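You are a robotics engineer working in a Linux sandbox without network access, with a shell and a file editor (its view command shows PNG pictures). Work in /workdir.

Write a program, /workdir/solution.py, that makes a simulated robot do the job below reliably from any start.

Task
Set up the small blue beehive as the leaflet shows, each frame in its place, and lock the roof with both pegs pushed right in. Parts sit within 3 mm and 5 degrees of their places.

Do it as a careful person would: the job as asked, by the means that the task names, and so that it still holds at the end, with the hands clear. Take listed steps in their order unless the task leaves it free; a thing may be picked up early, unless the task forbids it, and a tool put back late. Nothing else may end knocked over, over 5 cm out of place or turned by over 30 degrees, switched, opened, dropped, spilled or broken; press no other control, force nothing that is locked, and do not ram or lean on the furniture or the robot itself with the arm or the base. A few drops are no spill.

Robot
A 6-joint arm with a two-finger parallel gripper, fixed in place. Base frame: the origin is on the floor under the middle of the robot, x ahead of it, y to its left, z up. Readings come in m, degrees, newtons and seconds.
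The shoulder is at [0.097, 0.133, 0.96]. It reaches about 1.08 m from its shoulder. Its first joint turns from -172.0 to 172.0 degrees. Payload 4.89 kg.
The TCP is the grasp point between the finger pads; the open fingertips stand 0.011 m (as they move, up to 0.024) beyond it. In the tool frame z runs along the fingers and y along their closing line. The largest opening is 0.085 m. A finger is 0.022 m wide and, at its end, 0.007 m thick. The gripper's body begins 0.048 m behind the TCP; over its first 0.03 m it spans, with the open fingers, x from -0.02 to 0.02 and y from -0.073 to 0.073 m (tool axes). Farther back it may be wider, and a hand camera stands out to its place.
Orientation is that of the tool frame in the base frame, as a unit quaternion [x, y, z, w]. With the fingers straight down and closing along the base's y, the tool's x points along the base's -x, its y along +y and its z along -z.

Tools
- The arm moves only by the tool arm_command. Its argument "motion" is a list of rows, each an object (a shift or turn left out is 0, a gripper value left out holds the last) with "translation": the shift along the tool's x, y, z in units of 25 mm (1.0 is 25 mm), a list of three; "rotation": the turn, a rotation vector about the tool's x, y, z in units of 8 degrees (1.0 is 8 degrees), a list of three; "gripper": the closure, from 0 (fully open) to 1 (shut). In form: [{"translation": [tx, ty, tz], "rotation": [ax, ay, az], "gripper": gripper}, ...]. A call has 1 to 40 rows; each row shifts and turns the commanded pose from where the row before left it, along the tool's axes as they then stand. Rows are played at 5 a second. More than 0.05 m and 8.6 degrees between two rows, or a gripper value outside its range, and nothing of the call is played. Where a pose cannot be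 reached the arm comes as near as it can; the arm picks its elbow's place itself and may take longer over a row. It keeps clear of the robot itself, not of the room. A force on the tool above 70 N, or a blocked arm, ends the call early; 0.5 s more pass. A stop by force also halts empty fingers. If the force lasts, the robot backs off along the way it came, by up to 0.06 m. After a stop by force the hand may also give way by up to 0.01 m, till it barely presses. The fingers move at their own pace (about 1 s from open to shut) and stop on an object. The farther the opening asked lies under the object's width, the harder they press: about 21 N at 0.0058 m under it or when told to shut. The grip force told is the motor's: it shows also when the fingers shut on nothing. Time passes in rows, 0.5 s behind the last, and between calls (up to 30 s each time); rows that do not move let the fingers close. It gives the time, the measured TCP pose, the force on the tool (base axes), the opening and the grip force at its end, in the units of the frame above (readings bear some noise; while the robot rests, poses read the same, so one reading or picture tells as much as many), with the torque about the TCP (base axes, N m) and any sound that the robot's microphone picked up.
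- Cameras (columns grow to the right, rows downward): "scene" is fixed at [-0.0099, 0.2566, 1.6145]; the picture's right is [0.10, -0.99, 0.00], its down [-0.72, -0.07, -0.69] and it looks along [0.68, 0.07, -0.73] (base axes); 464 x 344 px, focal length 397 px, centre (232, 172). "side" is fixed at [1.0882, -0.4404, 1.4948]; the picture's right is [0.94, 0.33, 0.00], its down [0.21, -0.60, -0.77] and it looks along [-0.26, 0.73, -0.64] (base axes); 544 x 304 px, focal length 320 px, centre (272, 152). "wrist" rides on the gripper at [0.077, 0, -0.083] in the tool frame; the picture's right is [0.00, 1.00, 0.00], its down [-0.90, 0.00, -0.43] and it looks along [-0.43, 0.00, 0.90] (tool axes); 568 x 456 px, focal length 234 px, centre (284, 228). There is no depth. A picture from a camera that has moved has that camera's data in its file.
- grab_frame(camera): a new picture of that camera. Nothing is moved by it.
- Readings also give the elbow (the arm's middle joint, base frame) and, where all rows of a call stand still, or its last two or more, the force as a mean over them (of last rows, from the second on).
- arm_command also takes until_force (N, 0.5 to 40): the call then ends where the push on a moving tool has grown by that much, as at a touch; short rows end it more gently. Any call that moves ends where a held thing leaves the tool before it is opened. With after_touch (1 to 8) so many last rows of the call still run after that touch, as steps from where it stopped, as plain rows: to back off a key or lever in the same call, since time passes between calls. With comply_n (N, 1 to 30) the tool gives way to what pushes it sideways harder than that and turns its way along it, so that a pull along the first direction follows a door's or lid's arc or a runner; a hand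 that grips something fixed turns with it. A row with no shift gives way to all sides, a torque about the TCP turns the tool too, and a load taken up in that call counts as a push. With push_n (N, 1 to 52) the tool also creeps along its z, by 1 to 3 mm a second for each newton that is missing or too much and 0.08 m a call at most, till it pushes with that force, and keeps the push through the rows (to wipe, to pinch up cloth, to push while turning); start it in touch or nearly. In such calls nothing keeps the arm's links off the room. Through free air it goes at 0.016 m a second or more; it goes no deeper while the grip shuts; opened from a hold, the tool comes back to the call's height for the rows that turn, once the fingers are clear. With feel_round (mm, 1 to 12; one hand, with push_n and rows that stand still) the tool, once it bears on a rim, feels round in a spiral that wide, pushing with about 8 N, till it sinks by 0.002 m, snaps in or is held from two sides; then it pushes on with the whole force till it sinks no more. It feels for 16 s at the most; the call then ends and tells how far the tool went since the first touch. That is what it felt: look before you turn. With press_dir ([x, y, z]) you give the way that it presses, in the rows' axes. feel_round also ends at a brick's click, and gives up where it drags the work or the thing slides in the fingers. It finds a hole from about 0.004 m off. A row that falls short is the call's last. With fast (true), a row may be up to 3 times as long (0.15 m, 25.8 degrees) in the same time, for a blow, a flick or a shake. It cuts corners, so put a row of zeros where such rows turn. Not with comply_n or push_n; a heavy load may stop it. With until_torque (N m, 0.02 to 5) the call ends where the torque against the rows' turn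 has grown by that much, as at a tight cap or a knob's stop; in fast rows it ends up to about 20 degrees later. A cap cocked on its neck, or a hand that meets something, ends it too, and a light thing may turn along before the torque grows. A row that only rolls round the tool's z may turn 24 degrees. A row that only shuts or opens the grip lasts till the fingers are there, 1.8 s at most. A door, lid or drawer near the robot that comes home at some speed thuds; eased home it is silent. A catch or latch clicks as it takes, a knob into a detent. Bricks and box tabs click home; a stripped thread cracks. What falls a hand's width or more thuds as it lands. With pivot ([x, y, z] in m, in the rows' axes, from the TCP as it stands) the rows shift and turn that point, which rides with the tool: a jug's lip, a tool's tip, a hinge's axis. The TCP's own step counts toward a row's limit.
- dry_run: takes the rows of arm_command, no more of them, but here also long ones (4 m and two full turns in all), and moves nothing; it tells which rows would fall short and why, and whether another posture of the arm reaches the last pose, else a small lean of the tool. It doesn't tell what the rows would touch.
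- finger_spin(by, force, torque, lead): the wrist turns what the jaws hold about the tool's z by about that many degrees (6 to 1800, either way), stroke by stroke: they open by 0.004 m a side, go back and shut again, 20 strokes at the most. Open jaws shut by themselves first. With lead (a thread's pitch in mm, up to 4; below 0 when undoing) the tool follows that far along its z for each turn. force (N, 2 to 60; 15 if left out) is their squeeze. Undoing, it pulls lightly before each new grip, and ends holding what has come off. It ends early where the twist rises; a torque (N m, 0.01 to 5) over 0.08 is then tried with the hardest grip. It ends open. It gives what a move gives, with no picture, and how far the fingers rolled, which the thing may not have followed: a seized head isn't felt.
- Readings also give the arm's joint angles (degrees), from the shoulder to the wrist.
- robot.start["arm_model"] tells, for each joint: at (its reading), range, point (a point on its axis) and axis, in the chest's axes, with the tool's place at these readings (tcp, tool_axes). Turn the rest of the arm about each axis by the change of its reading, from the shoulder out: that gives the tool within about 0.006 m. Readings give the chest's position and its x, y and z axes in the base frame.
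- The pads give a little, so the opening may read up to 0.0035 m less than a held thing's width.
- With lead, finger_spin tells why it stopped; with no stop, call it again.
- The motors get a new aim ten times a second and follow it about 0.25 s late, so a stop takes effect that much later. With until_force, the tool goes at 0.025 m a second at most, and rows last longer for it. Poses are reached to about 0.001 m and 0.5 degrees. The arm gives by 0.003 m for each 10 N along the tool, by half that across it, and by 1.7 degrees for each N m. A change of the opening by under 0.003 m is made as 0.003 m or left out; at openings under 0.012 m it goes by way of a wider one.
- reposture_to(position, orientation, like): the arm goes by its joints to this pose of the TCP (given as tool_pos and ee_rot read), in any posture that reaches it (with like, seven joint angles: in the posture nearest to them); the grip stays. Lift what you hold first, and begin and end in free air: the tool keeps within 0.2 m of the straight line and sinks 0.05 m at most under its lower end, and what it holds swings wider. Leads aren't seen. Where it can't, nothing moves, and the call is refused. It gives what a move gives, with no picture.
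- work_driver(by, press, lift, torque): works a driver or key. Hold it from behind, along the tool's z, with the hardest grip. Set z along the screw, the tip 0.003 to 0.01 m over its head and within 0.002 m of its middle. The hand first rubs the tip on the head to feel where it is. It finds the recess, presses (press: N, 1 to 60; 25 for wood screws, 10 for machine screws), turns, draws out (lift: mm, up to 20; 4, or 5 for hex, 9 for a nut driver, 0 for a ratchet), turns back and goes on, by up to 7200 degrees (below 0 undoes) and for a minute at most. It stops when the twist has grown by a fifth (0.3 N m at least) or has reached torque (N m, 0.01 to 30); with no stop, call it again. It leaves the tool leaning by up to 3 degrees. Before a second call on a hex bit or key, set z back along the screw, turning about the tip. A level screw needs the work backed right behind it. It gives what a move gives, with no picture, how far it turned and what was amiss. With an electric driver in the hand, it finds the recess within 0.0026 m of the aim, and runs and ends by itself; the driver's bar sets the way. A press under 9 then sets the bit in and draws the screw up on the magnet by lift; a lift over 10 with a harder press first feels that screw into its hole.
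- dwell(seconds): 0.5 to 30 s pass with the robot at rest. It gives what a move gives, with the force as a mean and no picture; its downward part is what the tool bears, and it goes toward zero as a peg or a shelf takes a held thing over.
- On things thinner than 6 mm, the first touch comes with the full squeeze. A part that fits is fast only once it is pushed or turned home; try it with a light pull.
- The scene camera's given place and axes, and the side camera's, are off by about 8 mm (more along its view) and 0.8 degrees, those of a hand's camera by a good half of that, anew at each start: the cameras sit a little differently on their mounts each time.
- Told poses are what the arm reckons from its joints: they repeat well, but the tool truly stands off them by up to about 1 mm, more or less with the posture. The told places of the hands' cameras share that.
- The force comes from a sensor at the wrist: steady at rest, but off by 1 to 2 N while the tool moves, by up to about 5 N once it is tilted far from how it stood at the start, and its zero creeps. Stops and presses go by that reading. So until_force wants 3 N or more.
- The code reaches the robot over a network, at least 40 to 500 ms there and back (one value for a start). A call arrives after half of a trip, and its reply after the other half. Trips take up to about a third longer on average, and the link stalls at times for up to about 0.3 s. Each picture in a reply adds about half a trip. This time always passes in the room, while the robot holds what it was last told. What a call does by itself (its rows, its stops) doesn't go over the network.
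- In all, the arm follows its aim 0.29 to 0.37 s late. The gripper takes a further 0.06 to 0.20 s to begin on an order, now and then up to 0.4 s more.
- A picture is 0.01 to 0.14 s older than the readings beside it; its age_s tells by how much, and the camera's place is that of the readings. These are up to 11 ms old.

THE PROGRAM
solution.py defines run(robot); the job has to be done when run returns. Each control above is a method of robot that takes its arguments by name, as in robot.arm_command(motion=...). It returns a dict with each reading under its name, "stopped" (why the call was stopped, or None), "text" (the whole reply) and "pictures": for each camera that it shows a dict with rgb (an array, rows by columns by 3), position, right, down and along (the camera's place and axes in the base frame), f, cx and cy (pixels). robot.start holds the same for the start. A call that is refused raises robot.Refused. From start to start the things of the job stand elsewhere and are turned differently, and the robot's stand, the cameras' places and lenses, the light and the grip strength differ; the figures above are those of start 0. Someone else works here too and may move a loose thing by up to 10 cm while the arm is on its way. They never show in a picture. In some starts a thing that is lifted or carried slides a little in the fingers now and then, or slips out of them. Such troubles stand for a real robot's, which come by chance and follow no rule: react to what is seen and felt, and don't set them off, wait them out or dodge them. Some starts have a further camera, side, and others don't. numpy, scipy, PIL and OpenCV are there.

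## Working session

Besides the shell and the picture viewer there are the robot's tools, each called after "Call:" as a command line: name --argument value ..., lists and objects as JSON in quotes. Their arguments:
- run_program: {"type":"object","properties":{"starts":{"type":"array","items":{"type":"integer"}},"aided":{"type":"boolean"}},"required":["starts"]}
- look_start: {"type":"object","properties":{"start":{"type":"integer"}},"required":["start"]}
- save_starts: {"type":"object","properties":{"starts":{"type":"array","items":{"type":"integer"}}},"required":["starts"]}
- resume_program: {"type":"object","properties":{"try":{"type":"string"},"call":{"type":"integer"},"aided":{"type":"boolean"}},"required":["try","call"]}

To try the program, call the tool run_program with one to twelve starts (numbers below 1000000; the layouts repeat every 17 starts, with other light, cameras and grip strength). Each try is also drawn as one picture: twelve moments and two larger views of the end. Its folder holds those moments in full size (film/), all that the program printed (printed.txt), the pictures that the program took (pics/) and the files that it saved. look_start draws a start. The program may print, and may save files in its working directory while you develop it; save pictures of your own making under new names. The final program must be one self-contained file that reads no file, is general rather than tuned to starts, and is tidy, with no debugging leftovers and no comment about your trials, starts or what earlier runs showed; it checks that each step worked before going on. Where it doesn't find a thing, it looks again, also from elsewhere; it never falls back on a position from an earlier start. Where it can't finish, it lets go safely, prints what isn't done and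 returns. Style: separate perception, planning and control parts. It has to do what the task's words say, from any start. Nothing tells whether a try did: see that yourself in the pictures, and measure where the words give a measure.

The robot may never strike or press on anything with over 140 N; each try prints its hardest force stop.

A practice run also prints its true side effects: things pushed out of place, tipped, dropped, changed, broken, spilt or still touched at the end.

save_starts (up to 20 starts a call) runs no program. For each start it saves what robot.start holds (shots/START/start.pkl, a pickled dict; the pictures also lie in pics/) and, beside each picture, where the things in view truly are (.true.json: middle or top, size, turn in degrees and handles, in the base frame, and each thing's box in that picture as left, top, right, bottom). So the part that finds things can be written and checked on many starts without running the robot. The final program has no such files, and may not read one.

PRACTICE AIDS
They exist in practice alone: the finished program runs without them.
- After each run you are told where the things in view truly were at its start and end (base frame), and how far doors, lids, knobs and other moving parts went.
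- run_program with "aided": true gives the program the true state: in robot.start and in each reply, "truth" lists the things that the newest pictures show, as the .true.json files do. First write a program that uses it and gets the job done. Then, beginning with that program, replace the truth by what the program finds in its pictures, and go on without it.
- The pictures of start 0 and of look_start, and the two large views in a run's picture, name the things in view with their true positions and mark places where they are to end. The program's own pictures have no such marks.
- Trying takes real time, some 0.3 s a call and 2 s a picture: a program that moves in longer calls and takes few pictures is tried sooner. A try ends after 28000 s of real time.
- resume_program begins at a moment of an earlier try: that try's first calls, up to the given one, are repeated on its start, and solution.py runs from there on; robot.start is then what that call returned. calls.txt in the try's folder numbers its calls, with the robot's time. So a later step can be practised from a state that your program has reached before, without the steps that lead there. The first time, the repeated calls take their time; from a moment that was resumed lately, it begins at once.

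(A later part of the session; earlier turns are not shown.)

View /workdir/v/o.png

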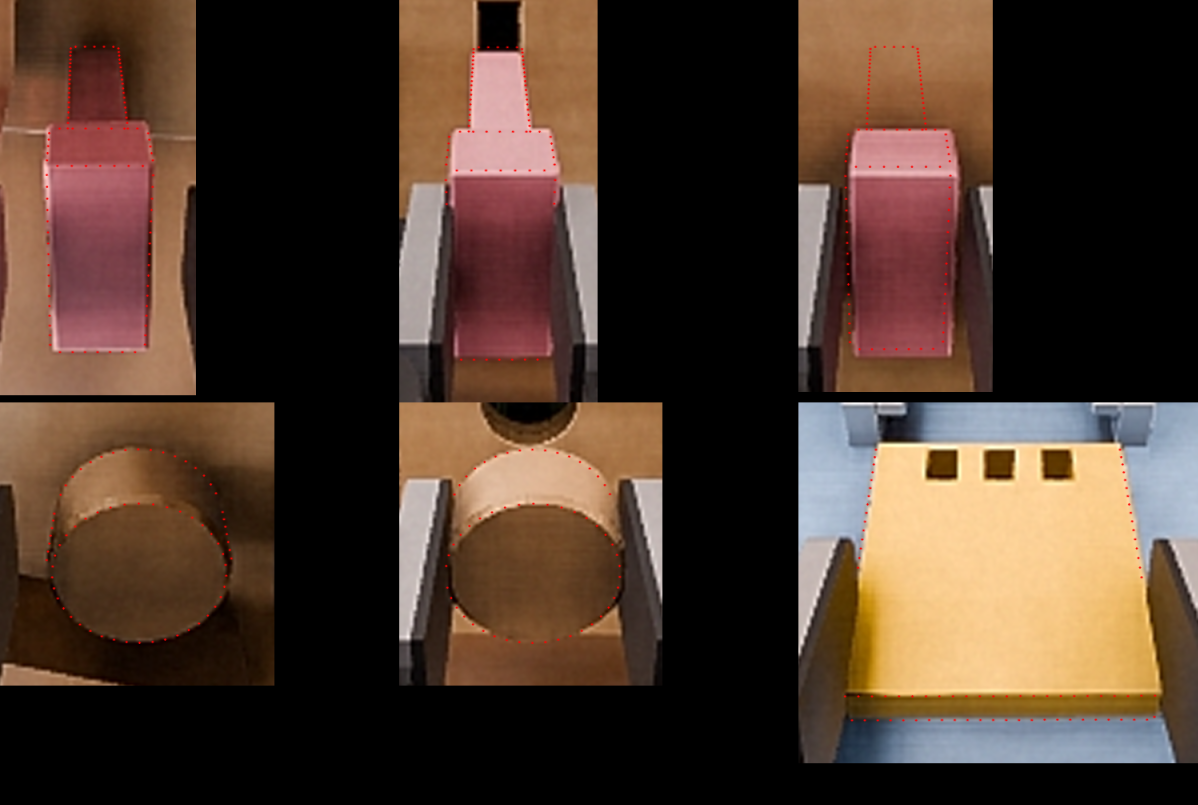

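```bash
cd /workdir && wc -l src/*.py *.py && cat build.py dbg.py dev.py && cat src/a_geometry.py src/b_shapes.py
```

```text
   269 src/a_geometry.py
   155 src/b_shapes.py
   305 src/c_vision.py
   411 src/d_detect.py
    86 src/e_kinematics.py
   139 src/f_clearance.py
   205 src/g_grips.py
    72 src/h_control.py
   326 src/i_job.py
    31 base_explore.py
     5 build.py
    33 cap1.py
    39 capture_base.py
    65 d0.py
    21 d1.py
     7 d2.py
    16 d3.py
    63 dbg.py
    12 dev.py
    21 exp1.py
    16 fake.py
    39 g1.py
    20 g2.py
    23 lay.py
    29 m0.py
    55 m1.py
    26 m2.py
     5 m3.py
    29 m4.py
    23 m5.py
    31 m6.py
    23 old_b.py
  1470 solution.py
     5 t.py
    16 tools.py
  4091 total
import sys
from dev import source
s=source('abcdefghi')
if len(sys.argv)>1: s+=open('dbg.py').read()+''.join('\n'+x+'\n' for x in sys.argv[2:])
open('solution.py','w').write(s); compile(s,'solution.py','exec')


# ---- development wrapper (not part of the final program)
import pickle, time, traceback
LOG=[]; VIEWS=[]; TRUTH={}
def log(*a): LOG.append(' '.join(str(x) for x in a))
def s6(t):
    d=untwist(t); return '['+' '.join('%.1f'%x for x in np.r_[d[:3]*1000,np.degrees(d[3:])])+']'
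class Spy:
    def __init__(self,robot): self.r=robot; self.start=robot.start; self.n=0; self.clock=0; self.last=None
    def __getattr__(self,name):
        def call(**k):
            r=getattr(self.r,name)(**k); self.n+=1; self.last=r; self.clock=r.get('clock',self.clock)
            if name=='arm_command' and (r.get('stopped') or 'sound' in r or 'heard' in r.get('text','')):
                log(f'   #{self.n} stopped={r.get("stopped")} F={np.round(r["force"],1)} M={np.round(r["moment"],2)} w={r["gripper_width"]}',{k:r[k] for k in r if 'sound' in k or 'heard' in k})
            return r
        return call
def wrap_method(cls,name,before=None,after=None):
    f=getattr(cls,name)
    def g(self,*a,**k):
        c=before(self,*a,**k) if before else None
        r=f(self,*a,**k)
        if after: after(self,c,r,*a,**k)
        return r
    setattr(cls,name,g)
LASTFIT=[]
_fit=fit
def fit(*a,**k):
    r=_fit(*a,**k)
    if isinstance(r,Fit): LASTFIT.append(r)
    return r
def fits_text():
    t=' '.join(f'{f.support:.2f}/{f.count}' for f in LASTFIT[:9]); LASTFIT.clear(); return t
def _look(self,c,v):
    v.number=len(VIEWS)
    things=[(t.kind,t.at) for t in JOB.scene.things] if JOB.scene else []
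    VIEWS.append(dict(pic=self.robot.last['pictures']['wrist'],tool=v.tool,opening=v.opening,mount=self.mount,truth=self.robot.last.get('truth'),things=things,call=self.robot.n,tag=''))
wrap_method(Arm,'look',after=_look)
def _pre(self,thing,*a,**k): LASTFIT.clear(); return thing.at
def _vn(v): return [x.number for x in v] if isinstance(v,list) else v.number
for _n in ('track','track_held','track_placed'):
    wrap_method(Scene,_n,_pre,lambda self,c,r,thing,v,*a,_n=_n: log(f'   {_n} {thing.kind} v{_vn(v)} {r} d={s6(inverse(c)@thing.at)}',fits_text()))
wrap_method(Scene,'gone',_pre,lambda self,c,r,thing,v: log(f'   gone {thing.kind} v{v.number}',fits_text()) if r else None)
wrap_method(Scene,'add_parts',lambda self,*a: list(self.things),lambda self,c,r,*a: log('   found',[(t.kind,s6(inverse(self.bench)@t.at)) for t in self.things if t not in c],'missing',self.missing()))
wrap_method(Arm,'feel',after=lambda self,c,r,end,*a,**k: log(f'   #{self.robot.n} feel {r} left={s6(inverse(self.at)@end)} F={self.force.round(1)} M={self.moment.round(2)}'))
wrap_method(Arm,'follow',after=lambda self,c,r,legs,*a: log(f'   #{self.robot.n} follow {r} left={s6(inverse(self.at)@legs[-1].along(1))}') if not r or VERBOSE else None)
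wrap_method(Arm,'shut',after=lambda self,c,r: log(f'   #{self.robot.n} shut {self.opening*1000:.1f}'))
wrap_method(Job,'carry_out',before=lambda self,step: log(f'== {step.name} #{self.arm.robot.n} t={self.arm.robot.clock:.0f}'))
wrap_method(Handling,'plan',after=lambda self,c,r,part,step,scene: log('   plan',None if r[0] is None else f'{r[1].name} cost {r[0].cost:.1f} w{r[0].grip.width*1000:.0f} open{r[0].opening*1000:.0f} at {s6(inverse(scene.bench)@part.at)}'))
wrap_method(Job,'let_go',before=lambda self,step: self.held,after=lambda self,c,r,step: log(f'   let_go {r} off={s6(inverse(self.scene.parts(step.site)[0].at@step.place)@c.at)}'))
_print=print
def print(*a):
    log('!!',*a)
    if not str(a[0]).startswith('done'): _print(*a)
VERBOSE=False
def run(robot):
    global JOB
    JOB=Job(Spy(robot)); t=time.time()
    try: JOB.run()
    except Exception: print(traceback.format_exc()[-900:])
    _print('steps done',sum(s.part is not None for s in JOB.steps),'real %.0fs cpu %.0fs'%(time.time()-t,time.process_time()))
    open('log.txt','w').write('\n'.join(LOG)+'\n')
    pickle.dump(dict(views=VIEWS,hive=JOB.scene.bench,mount=JOB.arm.mount),open('views.pkl','wb'))
import glob,os,json,pickle
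from PIL import Image
def source(parts='abcdef'):
    return "\n\n".join(open(f).read() for f in sorted(glob.glob('/workdir/src/*.py')) if os.path.basename(f)[0] in parts)
def loadpic(path):
    import numpy as np
    p=json.load(open(path[:-4]+'.json'))
    for k in ('position','right','down','along'): p[k]=np.array(p[k])
    p['rgb']=np.array(Image.open(path).convert('RGB')); return p
def save(a,name,s=1):
    import cv2
    Image.fromarray(cv2.resize(a,None,fx=s,fy=s,interpolation=cv2.INTER_CUBIC) if s!=1 else a).save(name)
"""Sets up the small beehive as its leaflet shows and locks the roof with two pegs.

Parts of the program:
  geometry    poses and convex solids
  shapes      the measures of the kit's parts and of the hand
  perception  finds the parts in pictures and fits their shapes to the edges seen
  planning    reach, clearance, and the choice of grips and viewpoints
  control     arm and gripper moves, each checked against the readings
  job         the leaflet's steps, in their order

Lengths are in metres, angles in degrees, and poses are 4 x 4 matrices.
"""
import functools
import itertools

import cv2
import numpy as np
from scipy.optimize import least_squares
from scipy.spatial import ConvexHull, cKDTree
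from scipy.spatial.transform import Rotation

# ======================================================================================
# Geometry
# ======================================================================================

MM = 0.001
X, Y, Z = np.eye(3)


def unit(v):
    v = np.asarray(v, float)
    return v / np.maximum(np.linalg.norm(v, axis=-1, keepdims=True), 1e-12)


def pose(position=(0, 0, 0), rotation=None):
    out = np.eye(4)
    out[:3, 3] = position
    if rotation is not None:
        out[:3, :3] = rotation
    return out


def shift(x=0.0, y=0.0, z=0.0):
    return pose((x, y, z))


def turn(axis, degrees):
    return pose(rotation=Rotation.from_rotvec(np.radians(degrees) * np.asarray(axis, float)).as_matrix())


def flat_pose(x, y, z, yaw):
    return shift(x, y, z) @ turn(Z, yaw)


def inverse(t):
    return pose(-t[:3, :3].T @ t[:3, 3], t[:3, :3].T)


def apply(t, points):
    return np.asarray(points, float) @ t[:3, :3].T + t[:3, 3]


def twist(six):
    """The pose for a shift (m) and a rotation vector (radians)."""
    return pose(six[:3], Rotation.from_rotvec(six[3:]).as_matrix())


def untwist(t):
    return np.concatenate([t[:3, 3], Rotation.from_matrix(t[:3, :3]).as_rotvec()])


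def yaw_of(t):
    return np.degrees(np.arctan2(t[1, 0], t[0, 0]))


def wrap(degrees):
    return (degrees + 180.0) % 360.0 - 180.0


def gap(a, b):
    """Distance and angle between two poses."""
    d = untwist(inverse(a) @ b)
    return np.linalg.norm(d[:3]), np.degrees(np.linalg.norm(d[3:]))


def blend(a, b, share):
    """The pose a share of the way from a to b, by a straight shift and an even turn."""
    spin = Rotation.from_matrix(a[:3, :3].T @ b[:3, :3]).as_rotvec()
    return pose(a[:3, 3] + share * (b[:3, 3] - a[:3, 3]),
                a[:3, :3] @ Rotation.from_rotvec(share * spin).as_matrix())


def tool_pose(reply):
    return pose(reply["tool_pos"], Rotation.from_quat(reply["ee_rot"]).as_matrix())


def camera_pose(picture):
    u, _, vt = np.linalg.svd(np.column_stack([picture["right"], picture["down"], picture["along"]]))
    return pose(picture["position"], u @ vt)


class Solid:
    """A convex body, kept as its corners and as the planes that bound it."""

    def __init__(self, corners):
        self.corners = np.asarray(corners, float)
        hull = ConvexHull(self.corners)
        self.planes = hull.equations[np.unique(np.round(hull.equations, 6), axis=0, return_index=True)[1]]
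        self.triangles = self.corners[hull.simplices]
        self.low, self.middle, self.high = self.corners.min(0), self.corners.mean(0), self.corners.max(0)
        self.radius = np.linalg.norm(self.corners - self.middle, axis=1).max()

    def hides(self, eye, points, margin):
        """Which of the points lie behind the solid, grown by the margin, as seen from the eye."""
        start = self.planes[:, :3] @ eye + self.planes[:, 3] - margin
        rate = (points - eye) @ self.planes[:, :3].T
        rate[np.abs(rate) < 1e-12] = 1e-12
        cross = -start / rate
        enter = np.where(rate < 0, cross, 0.0).max(1)
        leave = np.where(rate > 0, cross, 1.0).min(1)
        return np.maximum(enter, 0.0) < np.minimum(leave, 1.0)

    def distance(self, points):
        """A lower bound of each point's distance from the solid; below zero inside it."""
        planes = (self.planes[:, :3] @ points.T + self.planes[:, 3:]).max(0)
        beyond = np.maximum(np.maximum(self.low - points, points - self.high), 0)
        return np.where(planes > 0, np.maximum(planes, np.sqrt(np.einsum("ij,ij->i", beyond, beyond))), planes)

    def surface(self, spacing):
        """The corners, and points all over the faces about this far apart."""
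        points = [self.corners]
        for a, b, c in self.triangles:
            count = int(np.ceil(2 * np.linalg.norm([a - b, b - c, c - a], axis=1).max() / spacing))
            i, j = np.triu_indices(count + 1)
            points.append(a + np.outer(i / count, b - a) + np.outer(1 - j / count, c - a))
        points = np.vstack(points)
        cells = np.unique(np.floor(points / spacing).astype(int), axis=0, return_index=True)[1]
        return points[np.union1d(cells, np.arange(len(self.corners)))]


def box(xs, ys, zs):
    """A solid box from its limits in millimetres."""
    return Solid(MM * np.array(list(itertools.product(xs, ys, zs)), float))


class Shape:
    """A rigid part as the camera meets it: points along its edges and the solids that hide things.

    All measures are given in millimetres, in the part's own frame.
    """

    CONVEX, CONCAVE, SMOOTH = range(3)

    def __init__(self, spacing):
        self.spacing = spacing
        self.solids = []
        self.rows = []
        self.tags = []

    def edge(self, a, b, normal, other, kind=CONVEX, tag=""):
        """A straight edge between the faces with these two outward normals."""
        a, b = np.array(a, float), np.array(b, float)
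        length = np.linalg.norm(b - a)
        count = max(1, int(round(length / self.spacing)))
        for share in (np.arange(count) + 0.5) / count:
            self.rows.append([*(MM * (a + share * (b - a))), *unit(b - a), *unit(normal), *unit(other),
                              kind, len(self.tags)])
        self.tags.append(tag)

    def outline(self, corners, normal, tag=""):
        """The closed outline of a mark or a hole on a face."""
        for a, b in zip(corners, np.roll(corners, -1, 0)):
            self.edge(a, b, normal, normal, tag=tag)

    def ring(self, centre, axis, radius, solid_side=False, tag=""):
        """A round edge on the face that the axis stands on."""
        axis = np.array(axis, float)
        u = unit(np.cross(axis, X if abs(axis[0]) < 0.9 else Y))
        v = np.cross(axis, u)
        count = max(24, int(2 * np.pi * radius / self.spacing))
        for angle in np.arange(count) * 2 * np.pi / count:
            out = np.cos(angle) * u + np.sin(angle) * v
            self.rows.append([*(MM * (np.array(centre) + radius * out)), *np.cross(axis, out), *axis,
                              *(out if solid_side else axis), self.CONVEX, len(self.tags)])
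        self.tags.append(tag)

    def block(self, xs, ys, zs, skip=(), tag="", inset=0.0):
        """A box with its edges, but for those of the faces named in skip, such as "-z".

        The inset is the radius of rounded edges; they are then taken at the middle of the rounding.
        """
        limits = np.array([xs, ys, zs], float)
        self.solids.append(box(*(limits + 0.3 * inset * np.array([1, -1]))))
        for along in range(3):
            i, j = (along + 1) % 3, (along + 2) % 3
            for si, sj in itertools.product((0, 1), repeat=2):
                if "-+"[si] + "xyz"[i] in skip or "-+"[sj] + "xyz"[j] in skip:
                    continue
                ni, nj = np.eye(3)[i] * (2 * si - 1), np.eye(3)[j] * (2 * sj - 1)
                ends = np.zeros((2, 3))
                ends[:, along] = limits[along] + inset * np.array([1, -1])
                ends[:, i], ends[:, j] = limits[i, si], limits[j, sj]
                self.edge(*(ends - 0.3 * inset * (ni + nj)), ni, nj, tag=tag)

    def rod(self, a, b, radius, ends, tag=""):
        """A cylinder from a to b with its contours; ends gives the radius of each end's round edge, if it shows."""
        a, b = np.array(a, float), np.array(b, float)
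        axis = unit(b - a)
        u = unit(np.cross(axis, X if abs(axis[0]) < 0.9 else Y))
        v = np.cross(axis, u)

        def out(angle):
            return np.cos(angle) * u + np.sin(angle) * v

        step = 2 * np.pi / 36
        for angle in np.arange(36) * step:
            self.edge(a + radius * out(angle), b + radius * out(angle),
                      out(angle - step / 2), out(angle + step / 2), self.SMOOTH, tag)
        for end, sign, end_radius in zip((a, b), (-1, 1), ends):
            if end_radius:
                self.ring(end, sign * axis, end_radius, True, tag)
        self.solids.append(Solid([MM * (end + radius * out(angle)) for end in (a, b)
                                  for angle in np.arange(12) * np.pi / 6]))

    def finish(self):
        table = np.array(self.rows).reshape(-1, 14)
        self.points, self.tangents, self.normals, self.others = np.split(table[:, :12], 4, axis=1)
        self.kinds, self.edges = table[:, 12].astype(int), table[:, 13].astype(int)
        self.point_tags = np.array(self.tags)[self.edges]
        self.corners = np.vstack([solid.corners for solid in self.solids])
        self.middle = (self.corners.min(0) + self.corners.max(0)) / 2
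        self.radius = np.linalg.norm(self.corners - self.middle, axis=1).max()
        return self

    def only(self, *tags):
        """The same part with only the edges that bear these tags."""
        part = Shape(self.spacing)
        part.solids, part.tags = self.solids, self.tags
        part.rows = [row for row in self.rows if self.tags[row[-1]] in tags]
        return part.finish()

    def surface(self):
        return np.vstack([solid.surface(2.5 * self.spacing * MM) for solid in self.solids])

    def facing(self, eye):
        """Which edge points are turned towards an eye given in the part's frame."""
        sight = unit(eye - self.points)
        one = np.einsum("ij,ij->i", sight, self.normals)
        two = np.einsum("ij,ij->i", sight, self.others)
        return np.select([self.kinds == self.CONVEX, self.kinds == self.CONCAVE],
                         [np.maximum(one, two) > 0.05, np.minimum(one, two) > 0.05], one * two <= 0)


def hidden(eye, points, bodies, margin=-0.25 * MM):
    """Which points are hidden from the eye by any of the bodies, each a list of solids with a pose."""
    out = np.zeros(len(points), bool)
    if len(points) == 0:
        return out
    for solids, at in bodies:
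        back = inverse(at)
        local_eye, local = apply(back, eye), apply(back, points)
        rays = unit(local - local_eye)
        for solid in solids:
            to_middle = solid.middle - local_eye
            near = ~out & (to_middle @ to_middle - (rays @ to_middle) ** 2 < (solid.radius + abs(margin)) ** 2)
            if near.any():
                out[near] = solid.hides(local_eye, local[near], margin)
    return out
# ======================================================================================
# Shapes
# ======================================================================================

def rectangle(x, y, z, middle=0.0):
    return np.array([(middle - x, -y, z), (middle + x, -y, z), (middle + x, y, z), (middle - x, y, z)], float)


def hive_shape():
    """Origin under the middle of the rim; x to the right and y to the back, as seen from the entrance."""
    shape = Shape(3)
    for side in (-1, 1):
        shape.solids += [box((side * 90, side * 102), (-67, 67), (12, 116)),
                         box((-102, 102), (side * 61, side * 67), (12, 116)),
                         box((-102, 102), (side * 55, side * 67), (12, 98))]
        shape.edge((-102, side * 67, 116), (102, side * 67, 116), Z, side * Y, tag="rim")
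        shape.edge((side * 102, -67, 116), (side * 102, 67, 116), Z, side * X, tag="rim")
        shape.edge((-90, side * 61, 116), (90, side * 61, 116), Z, -side * Y, tag="inside")
        shape.edge((side * 90, -61, 116), (side * 90, 61, 116), Z, -side * X, tag="inside")
        shape.edge((-82, side * 55, 98), (82, side * 55, 98), Z, -side * Y, tag="inside")
        for end in (-1, 1):
            shape.edge((side * 102, end * 67, 12), (side * 102, end * 67, 116), side * X, end * Y, tag="corner")
            for x in (12, 24, 48, 60):
                shape.edge((side * x, end * 55, 98), (side * x, end * 55, 103), -end * Y, -end * Y, tag="inside")
        shape.edge((side * 33, -67, 12), (side * 102, -67, 12), -Y, Z, Shape.CONCAVE, "foot")
        shape.ring((side * 54, -67, 86), -Y, 4.5, tag="hole")
        shape.solids += [box((side * 25.3, side * 32), (-80, -67), (12, 40)),
                         box((side * 19, side * 32), (-80, -77), (12, 40))]
        shape.edge((side * 32, -80, 12), (side * 32, -80, 39.5), -Y, side * X, tag="guide")
        shape.edge((side * 19, -80, 12), (side * 19, -80, 39.5), -Y, -side * X, tag="guide")
        shape.edge((side * 32, -80, 40), (side * 32, -67, 40), Z, side * X, tag="guide")
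        shape.edge((side * 19, -80, 12), (side * 32, -80, 12), -Y, Z, Shape.CONCAVE, "guide")
        shape.block(sorted((side * 102, side * 118)), (-50, 50), (56, 68), skip=("+-"[side > 0] + "x",), tag="wood")
    shape.block((-102, 102), (-100, 67), (0, 12), skip=("+y", "-z"), tag="wood")
    return shape.finish()


def frame_shape(kind):
    """Origin in the middle of the top; y along the top bar."""
    shape = Shape(3)
    if kind == "feeder":
        shape.block((-11, 11), (-60, 60), (-12, 0), skip=("-z",), tag="bar")
        shape.block((-11, 11), (-48, 48), (-85, -12), skip=("+z",), tag="body")
        shape.outline(rectangle(8, 45, -1), Z, "mark")
    else:
        shape.block((-11, 11), (-60, 60), (-12, 0), tag="bar")
        shape.block((-9, 9), (-48, 48), (-85, -12), skip=("+z",), tag="body")
    if kind == "honey":
        shape.outline(rectangle(7, 35, 0), Z, "mark")
    return shape.finish()


def rack_shape():
    """The rack that the frames come in. Origin under its middle; x along the row of frames."""
    shape = Shape(4)
    for side in (-1, 1):
        shape.block((-115, 115), sorted((side * 55, side * 67)), (0, 85), skip=("-z",))
        shape.solids.append(box((-75, 75), (side * 55, side * 67), (85, 90)))
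    return shape.finish()


def board_shape():
    """The board that the kit is laid out on. Origin in the middle of its top."""
    shape = Shape(8)
    shape.block((-420, 420), (-165, 165), (-12, 0), skip=("-z",))
    return shape.finish()


def gate_shape():
    shape = Shape(2)
    shape.block((-24, 24), (-4, 4), (0, 52), skip=("-z",))
    return shape.finish()


def holder_shape():
    """The stand that the gate comes in, in the gate's frame. It also has a socket for the queen cage."""
    shape = Shape(3)
    shape.block((-29, 71), (-26, 26), (0, 22), skip=("-z", "+x"))
    shape.block((71, 106), (-26, 26), (0, 40), skip=("-z",))
    shape.outline(rectangle(6, 16.2, 40, 89), Z, "socket")
    return shape.finish()


def crown_shape():
    shape = Shape(2.5)
    shape.block((-102, 102), (-67, 67), (5, 11), skip=("-z",), tag="board")
    shape.outline(rectangle(6, 16, 11, -18), Z, "slot")
    shape.ring((72, 0, 11), Z, 10.5, tag="hole")
    shape.rod((23, 0, 17.5), (23, 0, 28.5), 10, (9.7, 9.7), "knob")
    shape.solids += [box((17, 29), (-6, 6), (11, 18)), box((-89, 89), (-60, 60), (0, 5))]
    return shape.finish()


def cork_shape():
    shape = Shape(2)
    shape.rod((0, 0, 9), (0, 0, 23), 14, (13.8, 13), "head")
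    shape.rod((0, 0, 0), (0, 0, 9), 9.3, (8.5, None), "stub")
    return shape.finish()


def cage_shape():
    shape = Shape(2)
    shape.block((-8, 8), (-18, 18), (42, 54), tag="head", inset=0.8)
    shape.block((-5, 5), (-15, 15), (0, 42), skip=("+z",), tag="body")
    return shape.finish()


def peg_shape():
    """Origin on the axis, where the pin leaves the head; y along the pin."""
    shape = Shape(1.5)
    shape.block((-8, 8), (-24, 0), (-8, 8), tag="head", inset=1.5)
    shape.rod((0, 0, 0), (0, 18, 0), 3.7, (None, None), "pin")
    shape.ring((0, 21, 0), Y, 2, True, "pin")
    shape.solids.append(box((-2, 2), (18, 21), (-2, 2)))
    return shape.finish()


def roof_shape():
    shape = Shape(4)
    shape.block((-109.5, 109.5), (-74.5, 74.5), (0, 78), skip=("+z",), tag="wall")
    shape.solids.append(Solid(MM * np.array([(x, y, z) for x in (-114, 114)
                                             for y, z in ((-81, 78), (81, 78), (0, 100))])))
    for side in (-1, 1):
        slope = (0, side * 22, 81)
        shape.edge((-114, side * 81, 78), (114, side * 81, 78), slope, -Z, tag="top")
        for end in (-1, 1):
            shape.edge((end * 114, side * 81, 78), (end * 114, 0, 100), slope, end * X, tag="top")
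        shape.ring((side * 54, -74.5, 12), -Y, 4.5, tag="front")
    shape.ring((0, -74.5, 50), -Y, 18, tag="front")
    shape.block((-50, 50), (-7, 7), (98, 118), tag="handle", inset=1.5)
    return shape.finish()


WIDEST = 0.085


def fingertip(opening):
    """How far the fingertips stand beyond the TCP."""
    return -0.0329 + np.sqrt(0.0571 ** 2 - (opening / 2 - 0.006) ** 2)


@functools.cache
def hand_solids(millimetres):
    """The gripper at an opening, in the tool frame: pad, bracket and two links for each finger, then the palm."""
    half, tip = millimetres / 2, fingertip(millimetres * MM) / MM
    solids = []
    for side in (-1, 1):
        for corners in (
                [(11, half, tip), (11, half + 7, tip), (11, half, tip - 38), (11, half + 7, tip - 38)],
                [(7.5, half + 7, tip - 5), (7.5, half + 14, tip - 7), (7.5, half + 7, tip - 45), (7.5, half + 15, tip - 45)],
                [(20, half + 2, tip - 46), (20, half + 7, tip - 41), (20, half + 14, tip - 45), (20, 5, -80), (20, 20, -84)],
                [(14, half + 7, tip - 45), (14, half + 25, tip - 44), (14, half + 31, tip - 52), (14, 20, -88),
                 (14, 56 + 0.4 * half, -88)]):
            solids.append(Solid(MM * np.array([(sign * x, side * y, z) for x, y, z in corners for sign in (-1, 1)])))
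    return solids + [box((-30, 30), (-22, 22), (-90, -62))]
```

```bash
cd /workdir && cat src/c_vision.py
```

```text
# ======================================================================================
# Perception: pictures, and shapes fitted to their edges
# ======================================================================================

DIRECTIONS = 12


class View:
    """One picture with its camera. A hand camera's view also knows the tool's pose and opening."""

    def __init__(self, picture, tool=None, opening=None):
        self.rgb = np.ascontiguousarray(picture["rgb"][..., :3]).astype(np.uint8)
        self.height, self.width = self.rgb.shape[:2]
        self.focal = float(picture["f"])
        self.centre = np.array([picture["cx"], picture["cy"]], float) - 0.5
        self.told = self.camera = camera_pose(picture)
        self.tool, self.opening = tool, opening
        red, green, blue = np.moveaxis(self.rgb.astype(np.float32), 2, 0)
        channels = np.dstack([(red + green + blue) / 3, 1.1 * (red - green), 0.9 * ((red + green) / 2 - blue)])
        self.signal = cv2.GaussianBlur(channels, (0, 0), 0.7)
        self.edge_maps = {}

    @property
    def eye(self):
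        return self.camera[:3, 3]

    def project(self, points):
        """Pixels of points in the base frame, and whether each lies inside the picture."""
        local = apply(inverse(self.camera), points)
        pixels = self.centre + self.focal * local[..., :2] / np.maximum(local[..., 2:], 1e-3)
        inside = ((local[..., 2] > 0.01) & (pixels >= 3).all(-1)
                  & (pixels[..., 0] <= self.width - 4) & (pixels[..., 1] <= self.height - 4))
        return pixels, inside

    def on_level(self, pixels, height):
        """Where the rays through these pixels meet a level plane."""
        flat = (np.asarray(pixels, float) - self.centre) / self.focal
        rays = np.concatenate([flat, np.ones_like(flat[..., :1])], -1) @ self.camera[:3, :3].T
        return self.eye + rays * ((height - self.eye[2]) / np.minimum(rays[..., 2:], -1e-3))

    def open_sight(self):
        """A picture that is 1 where the room shows, and 0 at its own border and where the hand is in the way."""
        mask = np.zeros((self.height, self.width), np.uint8)
        mask[3:-3, 3:-3] = 1
        for solid in hand_solids(round(self.opening / MM)) if self.tool is not None else ():
            cv2.fillConvexPoly(mask, cv2.convexHull(np.rint(self.project(apply(self.tool, solid.corners))[0])
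                                                    .astype(np.int32)), 0)
        return cv2.erode(mask, np.ones((7, 7), np.uint8)).astype(np.float32)

    def sees(self, points, bodies=()):
        """Which points are in the picture, with neither the hand nor one of the bodies before them."""
        seen = self.project(points)[1]
        if self.tool is not None:
            seen[seen] = ~hidden(self.eye, points[seen], [(hand_solids(round(self.opening / MM)), self.tool)], 1 * MM)
        seen[seen] = ~hidden(self.eye, points[seen], bodies)
        return seen

    def edge_map(self, slack):
        if slack not in self.edge_maps:
            self.edge_maps[slack] = edge_layers(edge_field(self.signal), slack)
        return self.edge_maps[slack]


def edge_field(signal):
    """The edges in a picture as complex numbers: the size tells how clear one is, the angle is twice its normal's.

    Only thin, well aligned edges count, so that wood grain and soft shadows do not.
    """
    fine = signal - cv2.GaussianBlur(signal, (0, 0), 3.0)
    dx, dy = cv2.Sobel(fine, -1, 1, 0, scale=0.25), cv2.Sobel(fine, -1, 0, 1, scale=0.25)
    real, imaginary = (cv2.GaussianBlur(cv2.transform(part, np.ones((1, 3))), (0, 0), 1.0)
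                       for part in (dx * dx - dy * dy, 2 * dx * dy))
    energy = np.hypot(real, imaginary)
    floor = 2.0 * np.sqrt(np.median(energy[::3, ::3])) + 0.02 * cv2.blur(signal[..., 0], (5, 5)) + 0.5
    return (real + 1j * imaginary) / (energy + floor ** 2)


def edge_layers(field, slack):
    """For each of a fan of directions, how clear an edge of that direction runs within some pixels of each pixel."""
    clear = np.abs(field) + 1e-6
    disc = cv2.getStructuringElement(cv2.MORPH_ELLIPSE, (2 * slack + 1, 2 * slack + 1))
    layers = []
    for angle in np.arange(DIRECTIONS) * 2 * np.pi / DIRECTIONS:
        aligned = 0.5 + (field.real * float(np.cos(angle)) + field.imag * float(np.sin(angle))) / (2 * clear)
        layer = (255 * clear * np.square(np.square(aligned))).astype(np.uint8)
        layers.append(cv2.GaussianBlur(cv2.dilate(layer, disc), (0, 0), 0.5 + 0.5 * slack) if slack else layer)
    return np.stack(layers)


def layer_of(normals):
    return np.rint(np.arctan2(normals[:, 1], normals[:, 0]) * DIRECTIONS / np.pi).astype(int) % DIRECTIONS


def sample(image, pixels):
    """The image's values at these pixels, interpolated."""
    flat = np.asarray(pixels, np.float32).reshape(-1, 2)
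    padded = np.zeros((-(-max(len(flat), 1) // 512) * 512, 2), np.float32)
    padded[:len(flat)] = flat
    values = cv2.remap(image, padded.reshape(-1, 512, 2), None, cv2.INTER_LINEAR, borderMode=cv2.BORDER_REPLICATE)
    return values.reshape(len(padded), -1)[:len(flat)].reshape(np.shape(pixels)[:-1] + image.shape[2:])


def edge_points(view, shape, at, bodies=()):
    """The shape's edge points that the view shows: their numbers, pixels and normals in the picture."""
    index = np.flatnonzero(shape.facing(apply(inverse(at), view.eye)))
    index = index[view.sees(apply(at, shape.points[index]), [(shape.solids, at), *bodies])]
    pixels = view.project(apply(at, shape.points[index]))[0]
    ahead = view.project(apply(at, shape.points[index] + 0.2 * MM * shape.tangents[index]))[0]
    along = unit(ahead - pixels)
    return index, pixels, np.column_stack([-along[:, 1], along[:, 0]])


def crowded(pixels, normals, edges):
    """Points that have another edge running so close beside them that the two would blur into one."""
    out = np.zeros(len(pixels), bool)
    if len(pixels) > 1:
        i, j = cKDTree(pixels).query_pairs(4.0, output_type="ndarray").T
        apart = np.abs(np.einsum("ij,ij->i", pixels[i] - pixels[j], normals[i]))
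        close = ((edges[i] != edges[j]) & (np.abs(np.einsum("ij,ij->i", normals[i], normals[j])) > 0.95)
                 & (apart > 0.6) & (apart < 2.5))
        out[i[close]] = out[j[close]] = True
    return out


def nearest_edges(view, pixels, normals, edges, reach):
    """For each point, how far along its normal the picture's edge lies, and how clear that edge is (0 to 1)."""
    steps = np.arange(-np.ceil(reach) - 1.5, np.ceil(reach) + 1.75, 0.5)
    along = np.column_stack([normals[:, 1], -normals[:, 0]])
    line = pixels[:, None] + steps[None, :, None] * normals[:, None]
    profile = sum(sample(view.signal, line + side * along[:, None]) for side in (-1.0, 0.0, 1.0)) / 3
    slope = profile[:, 4:] - profile[:, :-4]
    pooled, count = slope.copy(), np.ones(len(pixels))
    joined = (edges[1:] == edges[:-1]) & (np.linalg.norm(np.diff(pixels, axis=0), axis=1) < 12)
    pooled[1:][joined] += slope[:-1][joined]
    pooled[:-1][joined] += slope[1:][joined]
    count[1:] += joined
    count[:-1] += joined
    strength = np.linalg.norm(pooled, axis=2) / count[:, None]
    before, here, after = strength[:, :-2], strength[:, 1:-1], strength[:, 2:]
    offsets = steps[3:-3] + 0.25 * (before - after) / np.minimum(before - 2 * here + after, -1e-6)
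    floor = 4.0 + 0.04 * profile[:, :, 0].mean(1, keepdims=True)
    clear = here ** 2 / (here ** 2 + floor ** 2)
    peaks = (here >= before) & (here > after)
    merit = np.where(peaks, clear * np.sqrt(here) * np.exp(-0.5 * (offsets / (0.7 * reach)) ** 2), 0.0)
    best = (np.arange(len(pixels)), merit.argmax(1))
    found = merit[best] > 0
    return np.where(found, offsets[best], 0.0), np.where(found, clear[best], 0.0)


def motion_terms(view, points, normals):
    """How the points (base frame) move along their normals in the picture, per metre of shift in the base frame."""
    local = apply(inverse(view.camera), points)
    scale = view.focal / local[:, 2:]
    inward = -np.einsum("ij,ij->i", normals, local[:, :2])[:, None] / local[:, 2:]
    return scale * np.hstack([normals, inward]) @ view.camera[:3, :3].T


def twist_terms(frame, points, terms):
    """The same for a twist of the points in the given frame's own axes."""
    local_terms = terms @ frame[:3, :3]
    return np.hstack([local_terms, np.cross(apply(inverse(frame), points), local_terms)])


def freedom(shifts, turns):
    """How far a pose may be off along (mm) and about (degrees) its own three axes."""
    return np.concatenate([MM * np.broadcast_to(shifts, 3), np.radians(np.broadcast_to(turns, 3))]) + 1e-7


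STANDING = freedom((30, 30, 0.4), (0.1, 0.1, 20))
MOUNT_FREEDOM = freedom(5, 0.6)
POSTURE_FREEDOM = freedom(0.3, 0.04)


class Fit:
    """A fitted pose. Support is the share of the edge points in view that found their edge."""

    def __init__(self, at, support, count, spread):
        self.at, self.support, self.count, self.spread = at, support, count, spread
        self.evidence = (support - 0.5) * count

    def good(self, support=0.5, count=20):
        return self.support >= support and self.count >= count


def fit(shape, views, at, free=STANDING, reaches=(4, 3, 2, 1.5, 1.5), bodies=(), frame=None, mount=None):
    """Moves the shape until its edges lie on those in the views.

    `free` tells how far it may move in the axes of `frame` (if not given, a level frame at its middle).
    If `mount` is given, a correction of the hand camera's told place, that is fitted too, and both are returned.
    """
    frame = pose(apply(at, shape.middle)) if frame is None else frame
    in_frame, moved = inverse(frame) @ at, np.eye(4)
    size = 6 if mount is None else 12 + 6 * len(views)
    spreads = free if mount is None else np.concatenate([free, MOUNT_FREEDOM] + [POSTURE_FREEDOM] * len(views))
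    postures = np.zeros((len(views), 6))
    result = Fit(at, 0.0, 0, free)
    for reach in reaches:
        rows, misses, weights = [], [], []
        for k, view in enumerate(views):
            if mount is not None:
                view.camera = view.told @ mount @ twist(postures[k])
            index, pixels, normals = edge_points(view, shape, at, bodies)
            if len(index) < 3:
                continue
            edges = shape.edges[index]
            miss, clear = nearest_edges(view, pixels, normals, edges, reach)
            points = apply(at, shape.points[index])
            terms = motion_terms(view, points, normals)
            row = np.zeros((len(index), size))
            row[:, :6] = twist_terms(frame @ moved, points, terms)
            if mount is not None:
                row[:, 6:12] = row[:, 12 + 6 * k:18 + 6 * k] = -twist_terms(view.camera, points, terms)
            rows.append(row)
            misses.append(miss)
            weights.append(np.column_stack([clear, np.where(crowded(pixels, normals, edges), 0.2, 1.0)
                                            / np.sqrt(np.bincount(edges)[edges])]))
        if not rows:
            break
        rows, misses, (clear, share) = np.vstack(rows), np.concatenate(misses), np.vstack(weights).T
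        state = untwist(moved)
        if mount is not None:
            state = np.concatenate([state, untwist(mount), postures.ravel()])
        step, left = np.zeros(size), misses
        for scale in np.geomspace(reach, max(0.3 * reach, 0.45), 4):
            weight = clear * share / (1 + (left / scale) ** 2) ** 2 / 0.4 ** 2
            normal = rows.T @ (rows * weight[:, None]) + np.diag(spreads ** -2.0)
            step = np.linalg.solve(normal, rows.T @ (weight * misses) - state / spreads ** 2)
            left = misses - rows @ step
        moved = moved @ twist(step[:6])
        at = frame @ moved @ in_frame
        if mount is not None:
            mount = mount @ twist(step[6:12])
            postures += step[12:].reshape(-1, 6)
        result = Fit(at, float(np.mean((clear > 0.4) & (np.abs(left) < 1.0))), len(left),
                     np.sqrt(np.diag(np.linalg.inv(normal))[:6]))
    if mount is None:
        return result
    for view in views:
        view.camera = view.told @ mount
    return result, mount


def check(shape, views, at, bodies=()):
    """How well the views bear out a pose as it is."""
    return fit(shape, views, at, freedom(0.3, 0.1), (2,), bodies)


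def edge_scores(shape, views, at, offsets, slack, bodies=(), most=160):
    """How well the shape's edges, as seen at one pose, match the views when moved to each of many poses near it."""
    total, count = np.zeros(len(offsets)), 0
    for view in views:
        index, _, normals = edge_points(view, shape, at, bodies)
        if len(index) < 8:
            continue
        keep = np.linspace(0, len(index) - 1, min(most, len(index))).astype(int)
        layer = layer_of(normals[keep])
        moved = inverse(view.camera) @ at @ offsets
        local = np.einsum("kij,nj->kni", moved[:, :3, :3], shape.points[index[keep]]) + moved[:, None, :3, 3]
        pixels = np.rint(view.centre + view.focal * local[..., :2] / np.maximum(local[..., 2:], 1e-3)).astype(int)
        values = view.edge_map(slack)[layer, np.clip(pixels[..., 1], 0, view.height - 1),
                                      np.clip(pixels[..., 0], 0, view.width - 1)]
        total += values.mean(1) * len(index) / 255
        count += len(index)
    return total / max(count, 1)


def offset_grid(xs=(0,), ys=(0,), zs=(0,), turns=(0,), axis=Z):
    """All poses made of these shifts (mm) and turns (degrees) about one axis."""
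    shifts = MM * np.array(list(itertools.product(xs, ys, zs)), float)
    grid = np.repeat(np.array([turn(axis, angle) for angle in turns]), len(shifts), 0)
    grid[:, :3, 3] = np.tile(shifts, (len(turns), 1))
    return grid


def span(limit, step):
    return step * np.arange(-int(limit / step), int(limit / step) + 1)


def best_fit(shape, views, at, frame, grid, slack, free, bodies=(), tries=3):
    """Tries the shape at each move of a grid, given in a frame's axes, then fits the best matches and keeps the best."""
    in_frame = inverse(frame) @ at
    offsets = inverse(in_frame) @ grid @ in_frame
    scores = edge_scores(shape, views, at, offsets, slack, bodies)
    pixel = min(np.linalg.norm(view.eye - apply(at, shape.middle)) / view.focal for view in views)
    marks = shape.points[::max(1, len(shape.points) // 12)]
    places = np.einsum("kij,nj->kni", offsets[:, :3, :3], marks) + offsets[:, None, :3, 3]
    fits = []
    while len(fits) < tries and scores.max() >= 0:
        best = scores.argmax()
        fits.append(fit(shape, views, at @ offsets[best], free, (slack + 2.5, 3, 2, 1.5, 1.5), bodies,
                        frame @ grid[best]))
        scores[np.linalg.norm(places - places[best], axis=2).max(1) < (2 * slack + 2) * pixel] = -1
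    return max(fits, key=lambda found: found.support)


def settle(shape, views, at, shift_mm, turn_degrees, free=STANDING, bodies=(), tries=3):
    """Searches round the rough pose of a part that rests on something level, and fits it there."""
    frame = pose(apply(at, shape.middle))
    pixel = min(np.linalg.norm(view.eye - frame[:3, 3]) / view.focal for view in views) / MM
    step = max(1.5 * pixel, shift_mm / 10)
    radius = np.linalg.norm((apply(at, shape.points) - frame[:3, 3])[:, :2], axis=1).max() / MM
    turn_step = min(8.0, max(np.degrees(1.5 * step / radius), turn_degrees / 10))
    grid = offset_grid(span(shift_mm, step), span(shift_mm, step), turns=span(turn_degrees, turn_step))
    return best_fit(shape, views, at, frame, grid, int(np.clip(round(0.5 * step / pixel), 1, 4)), free, bodies, tries)
```

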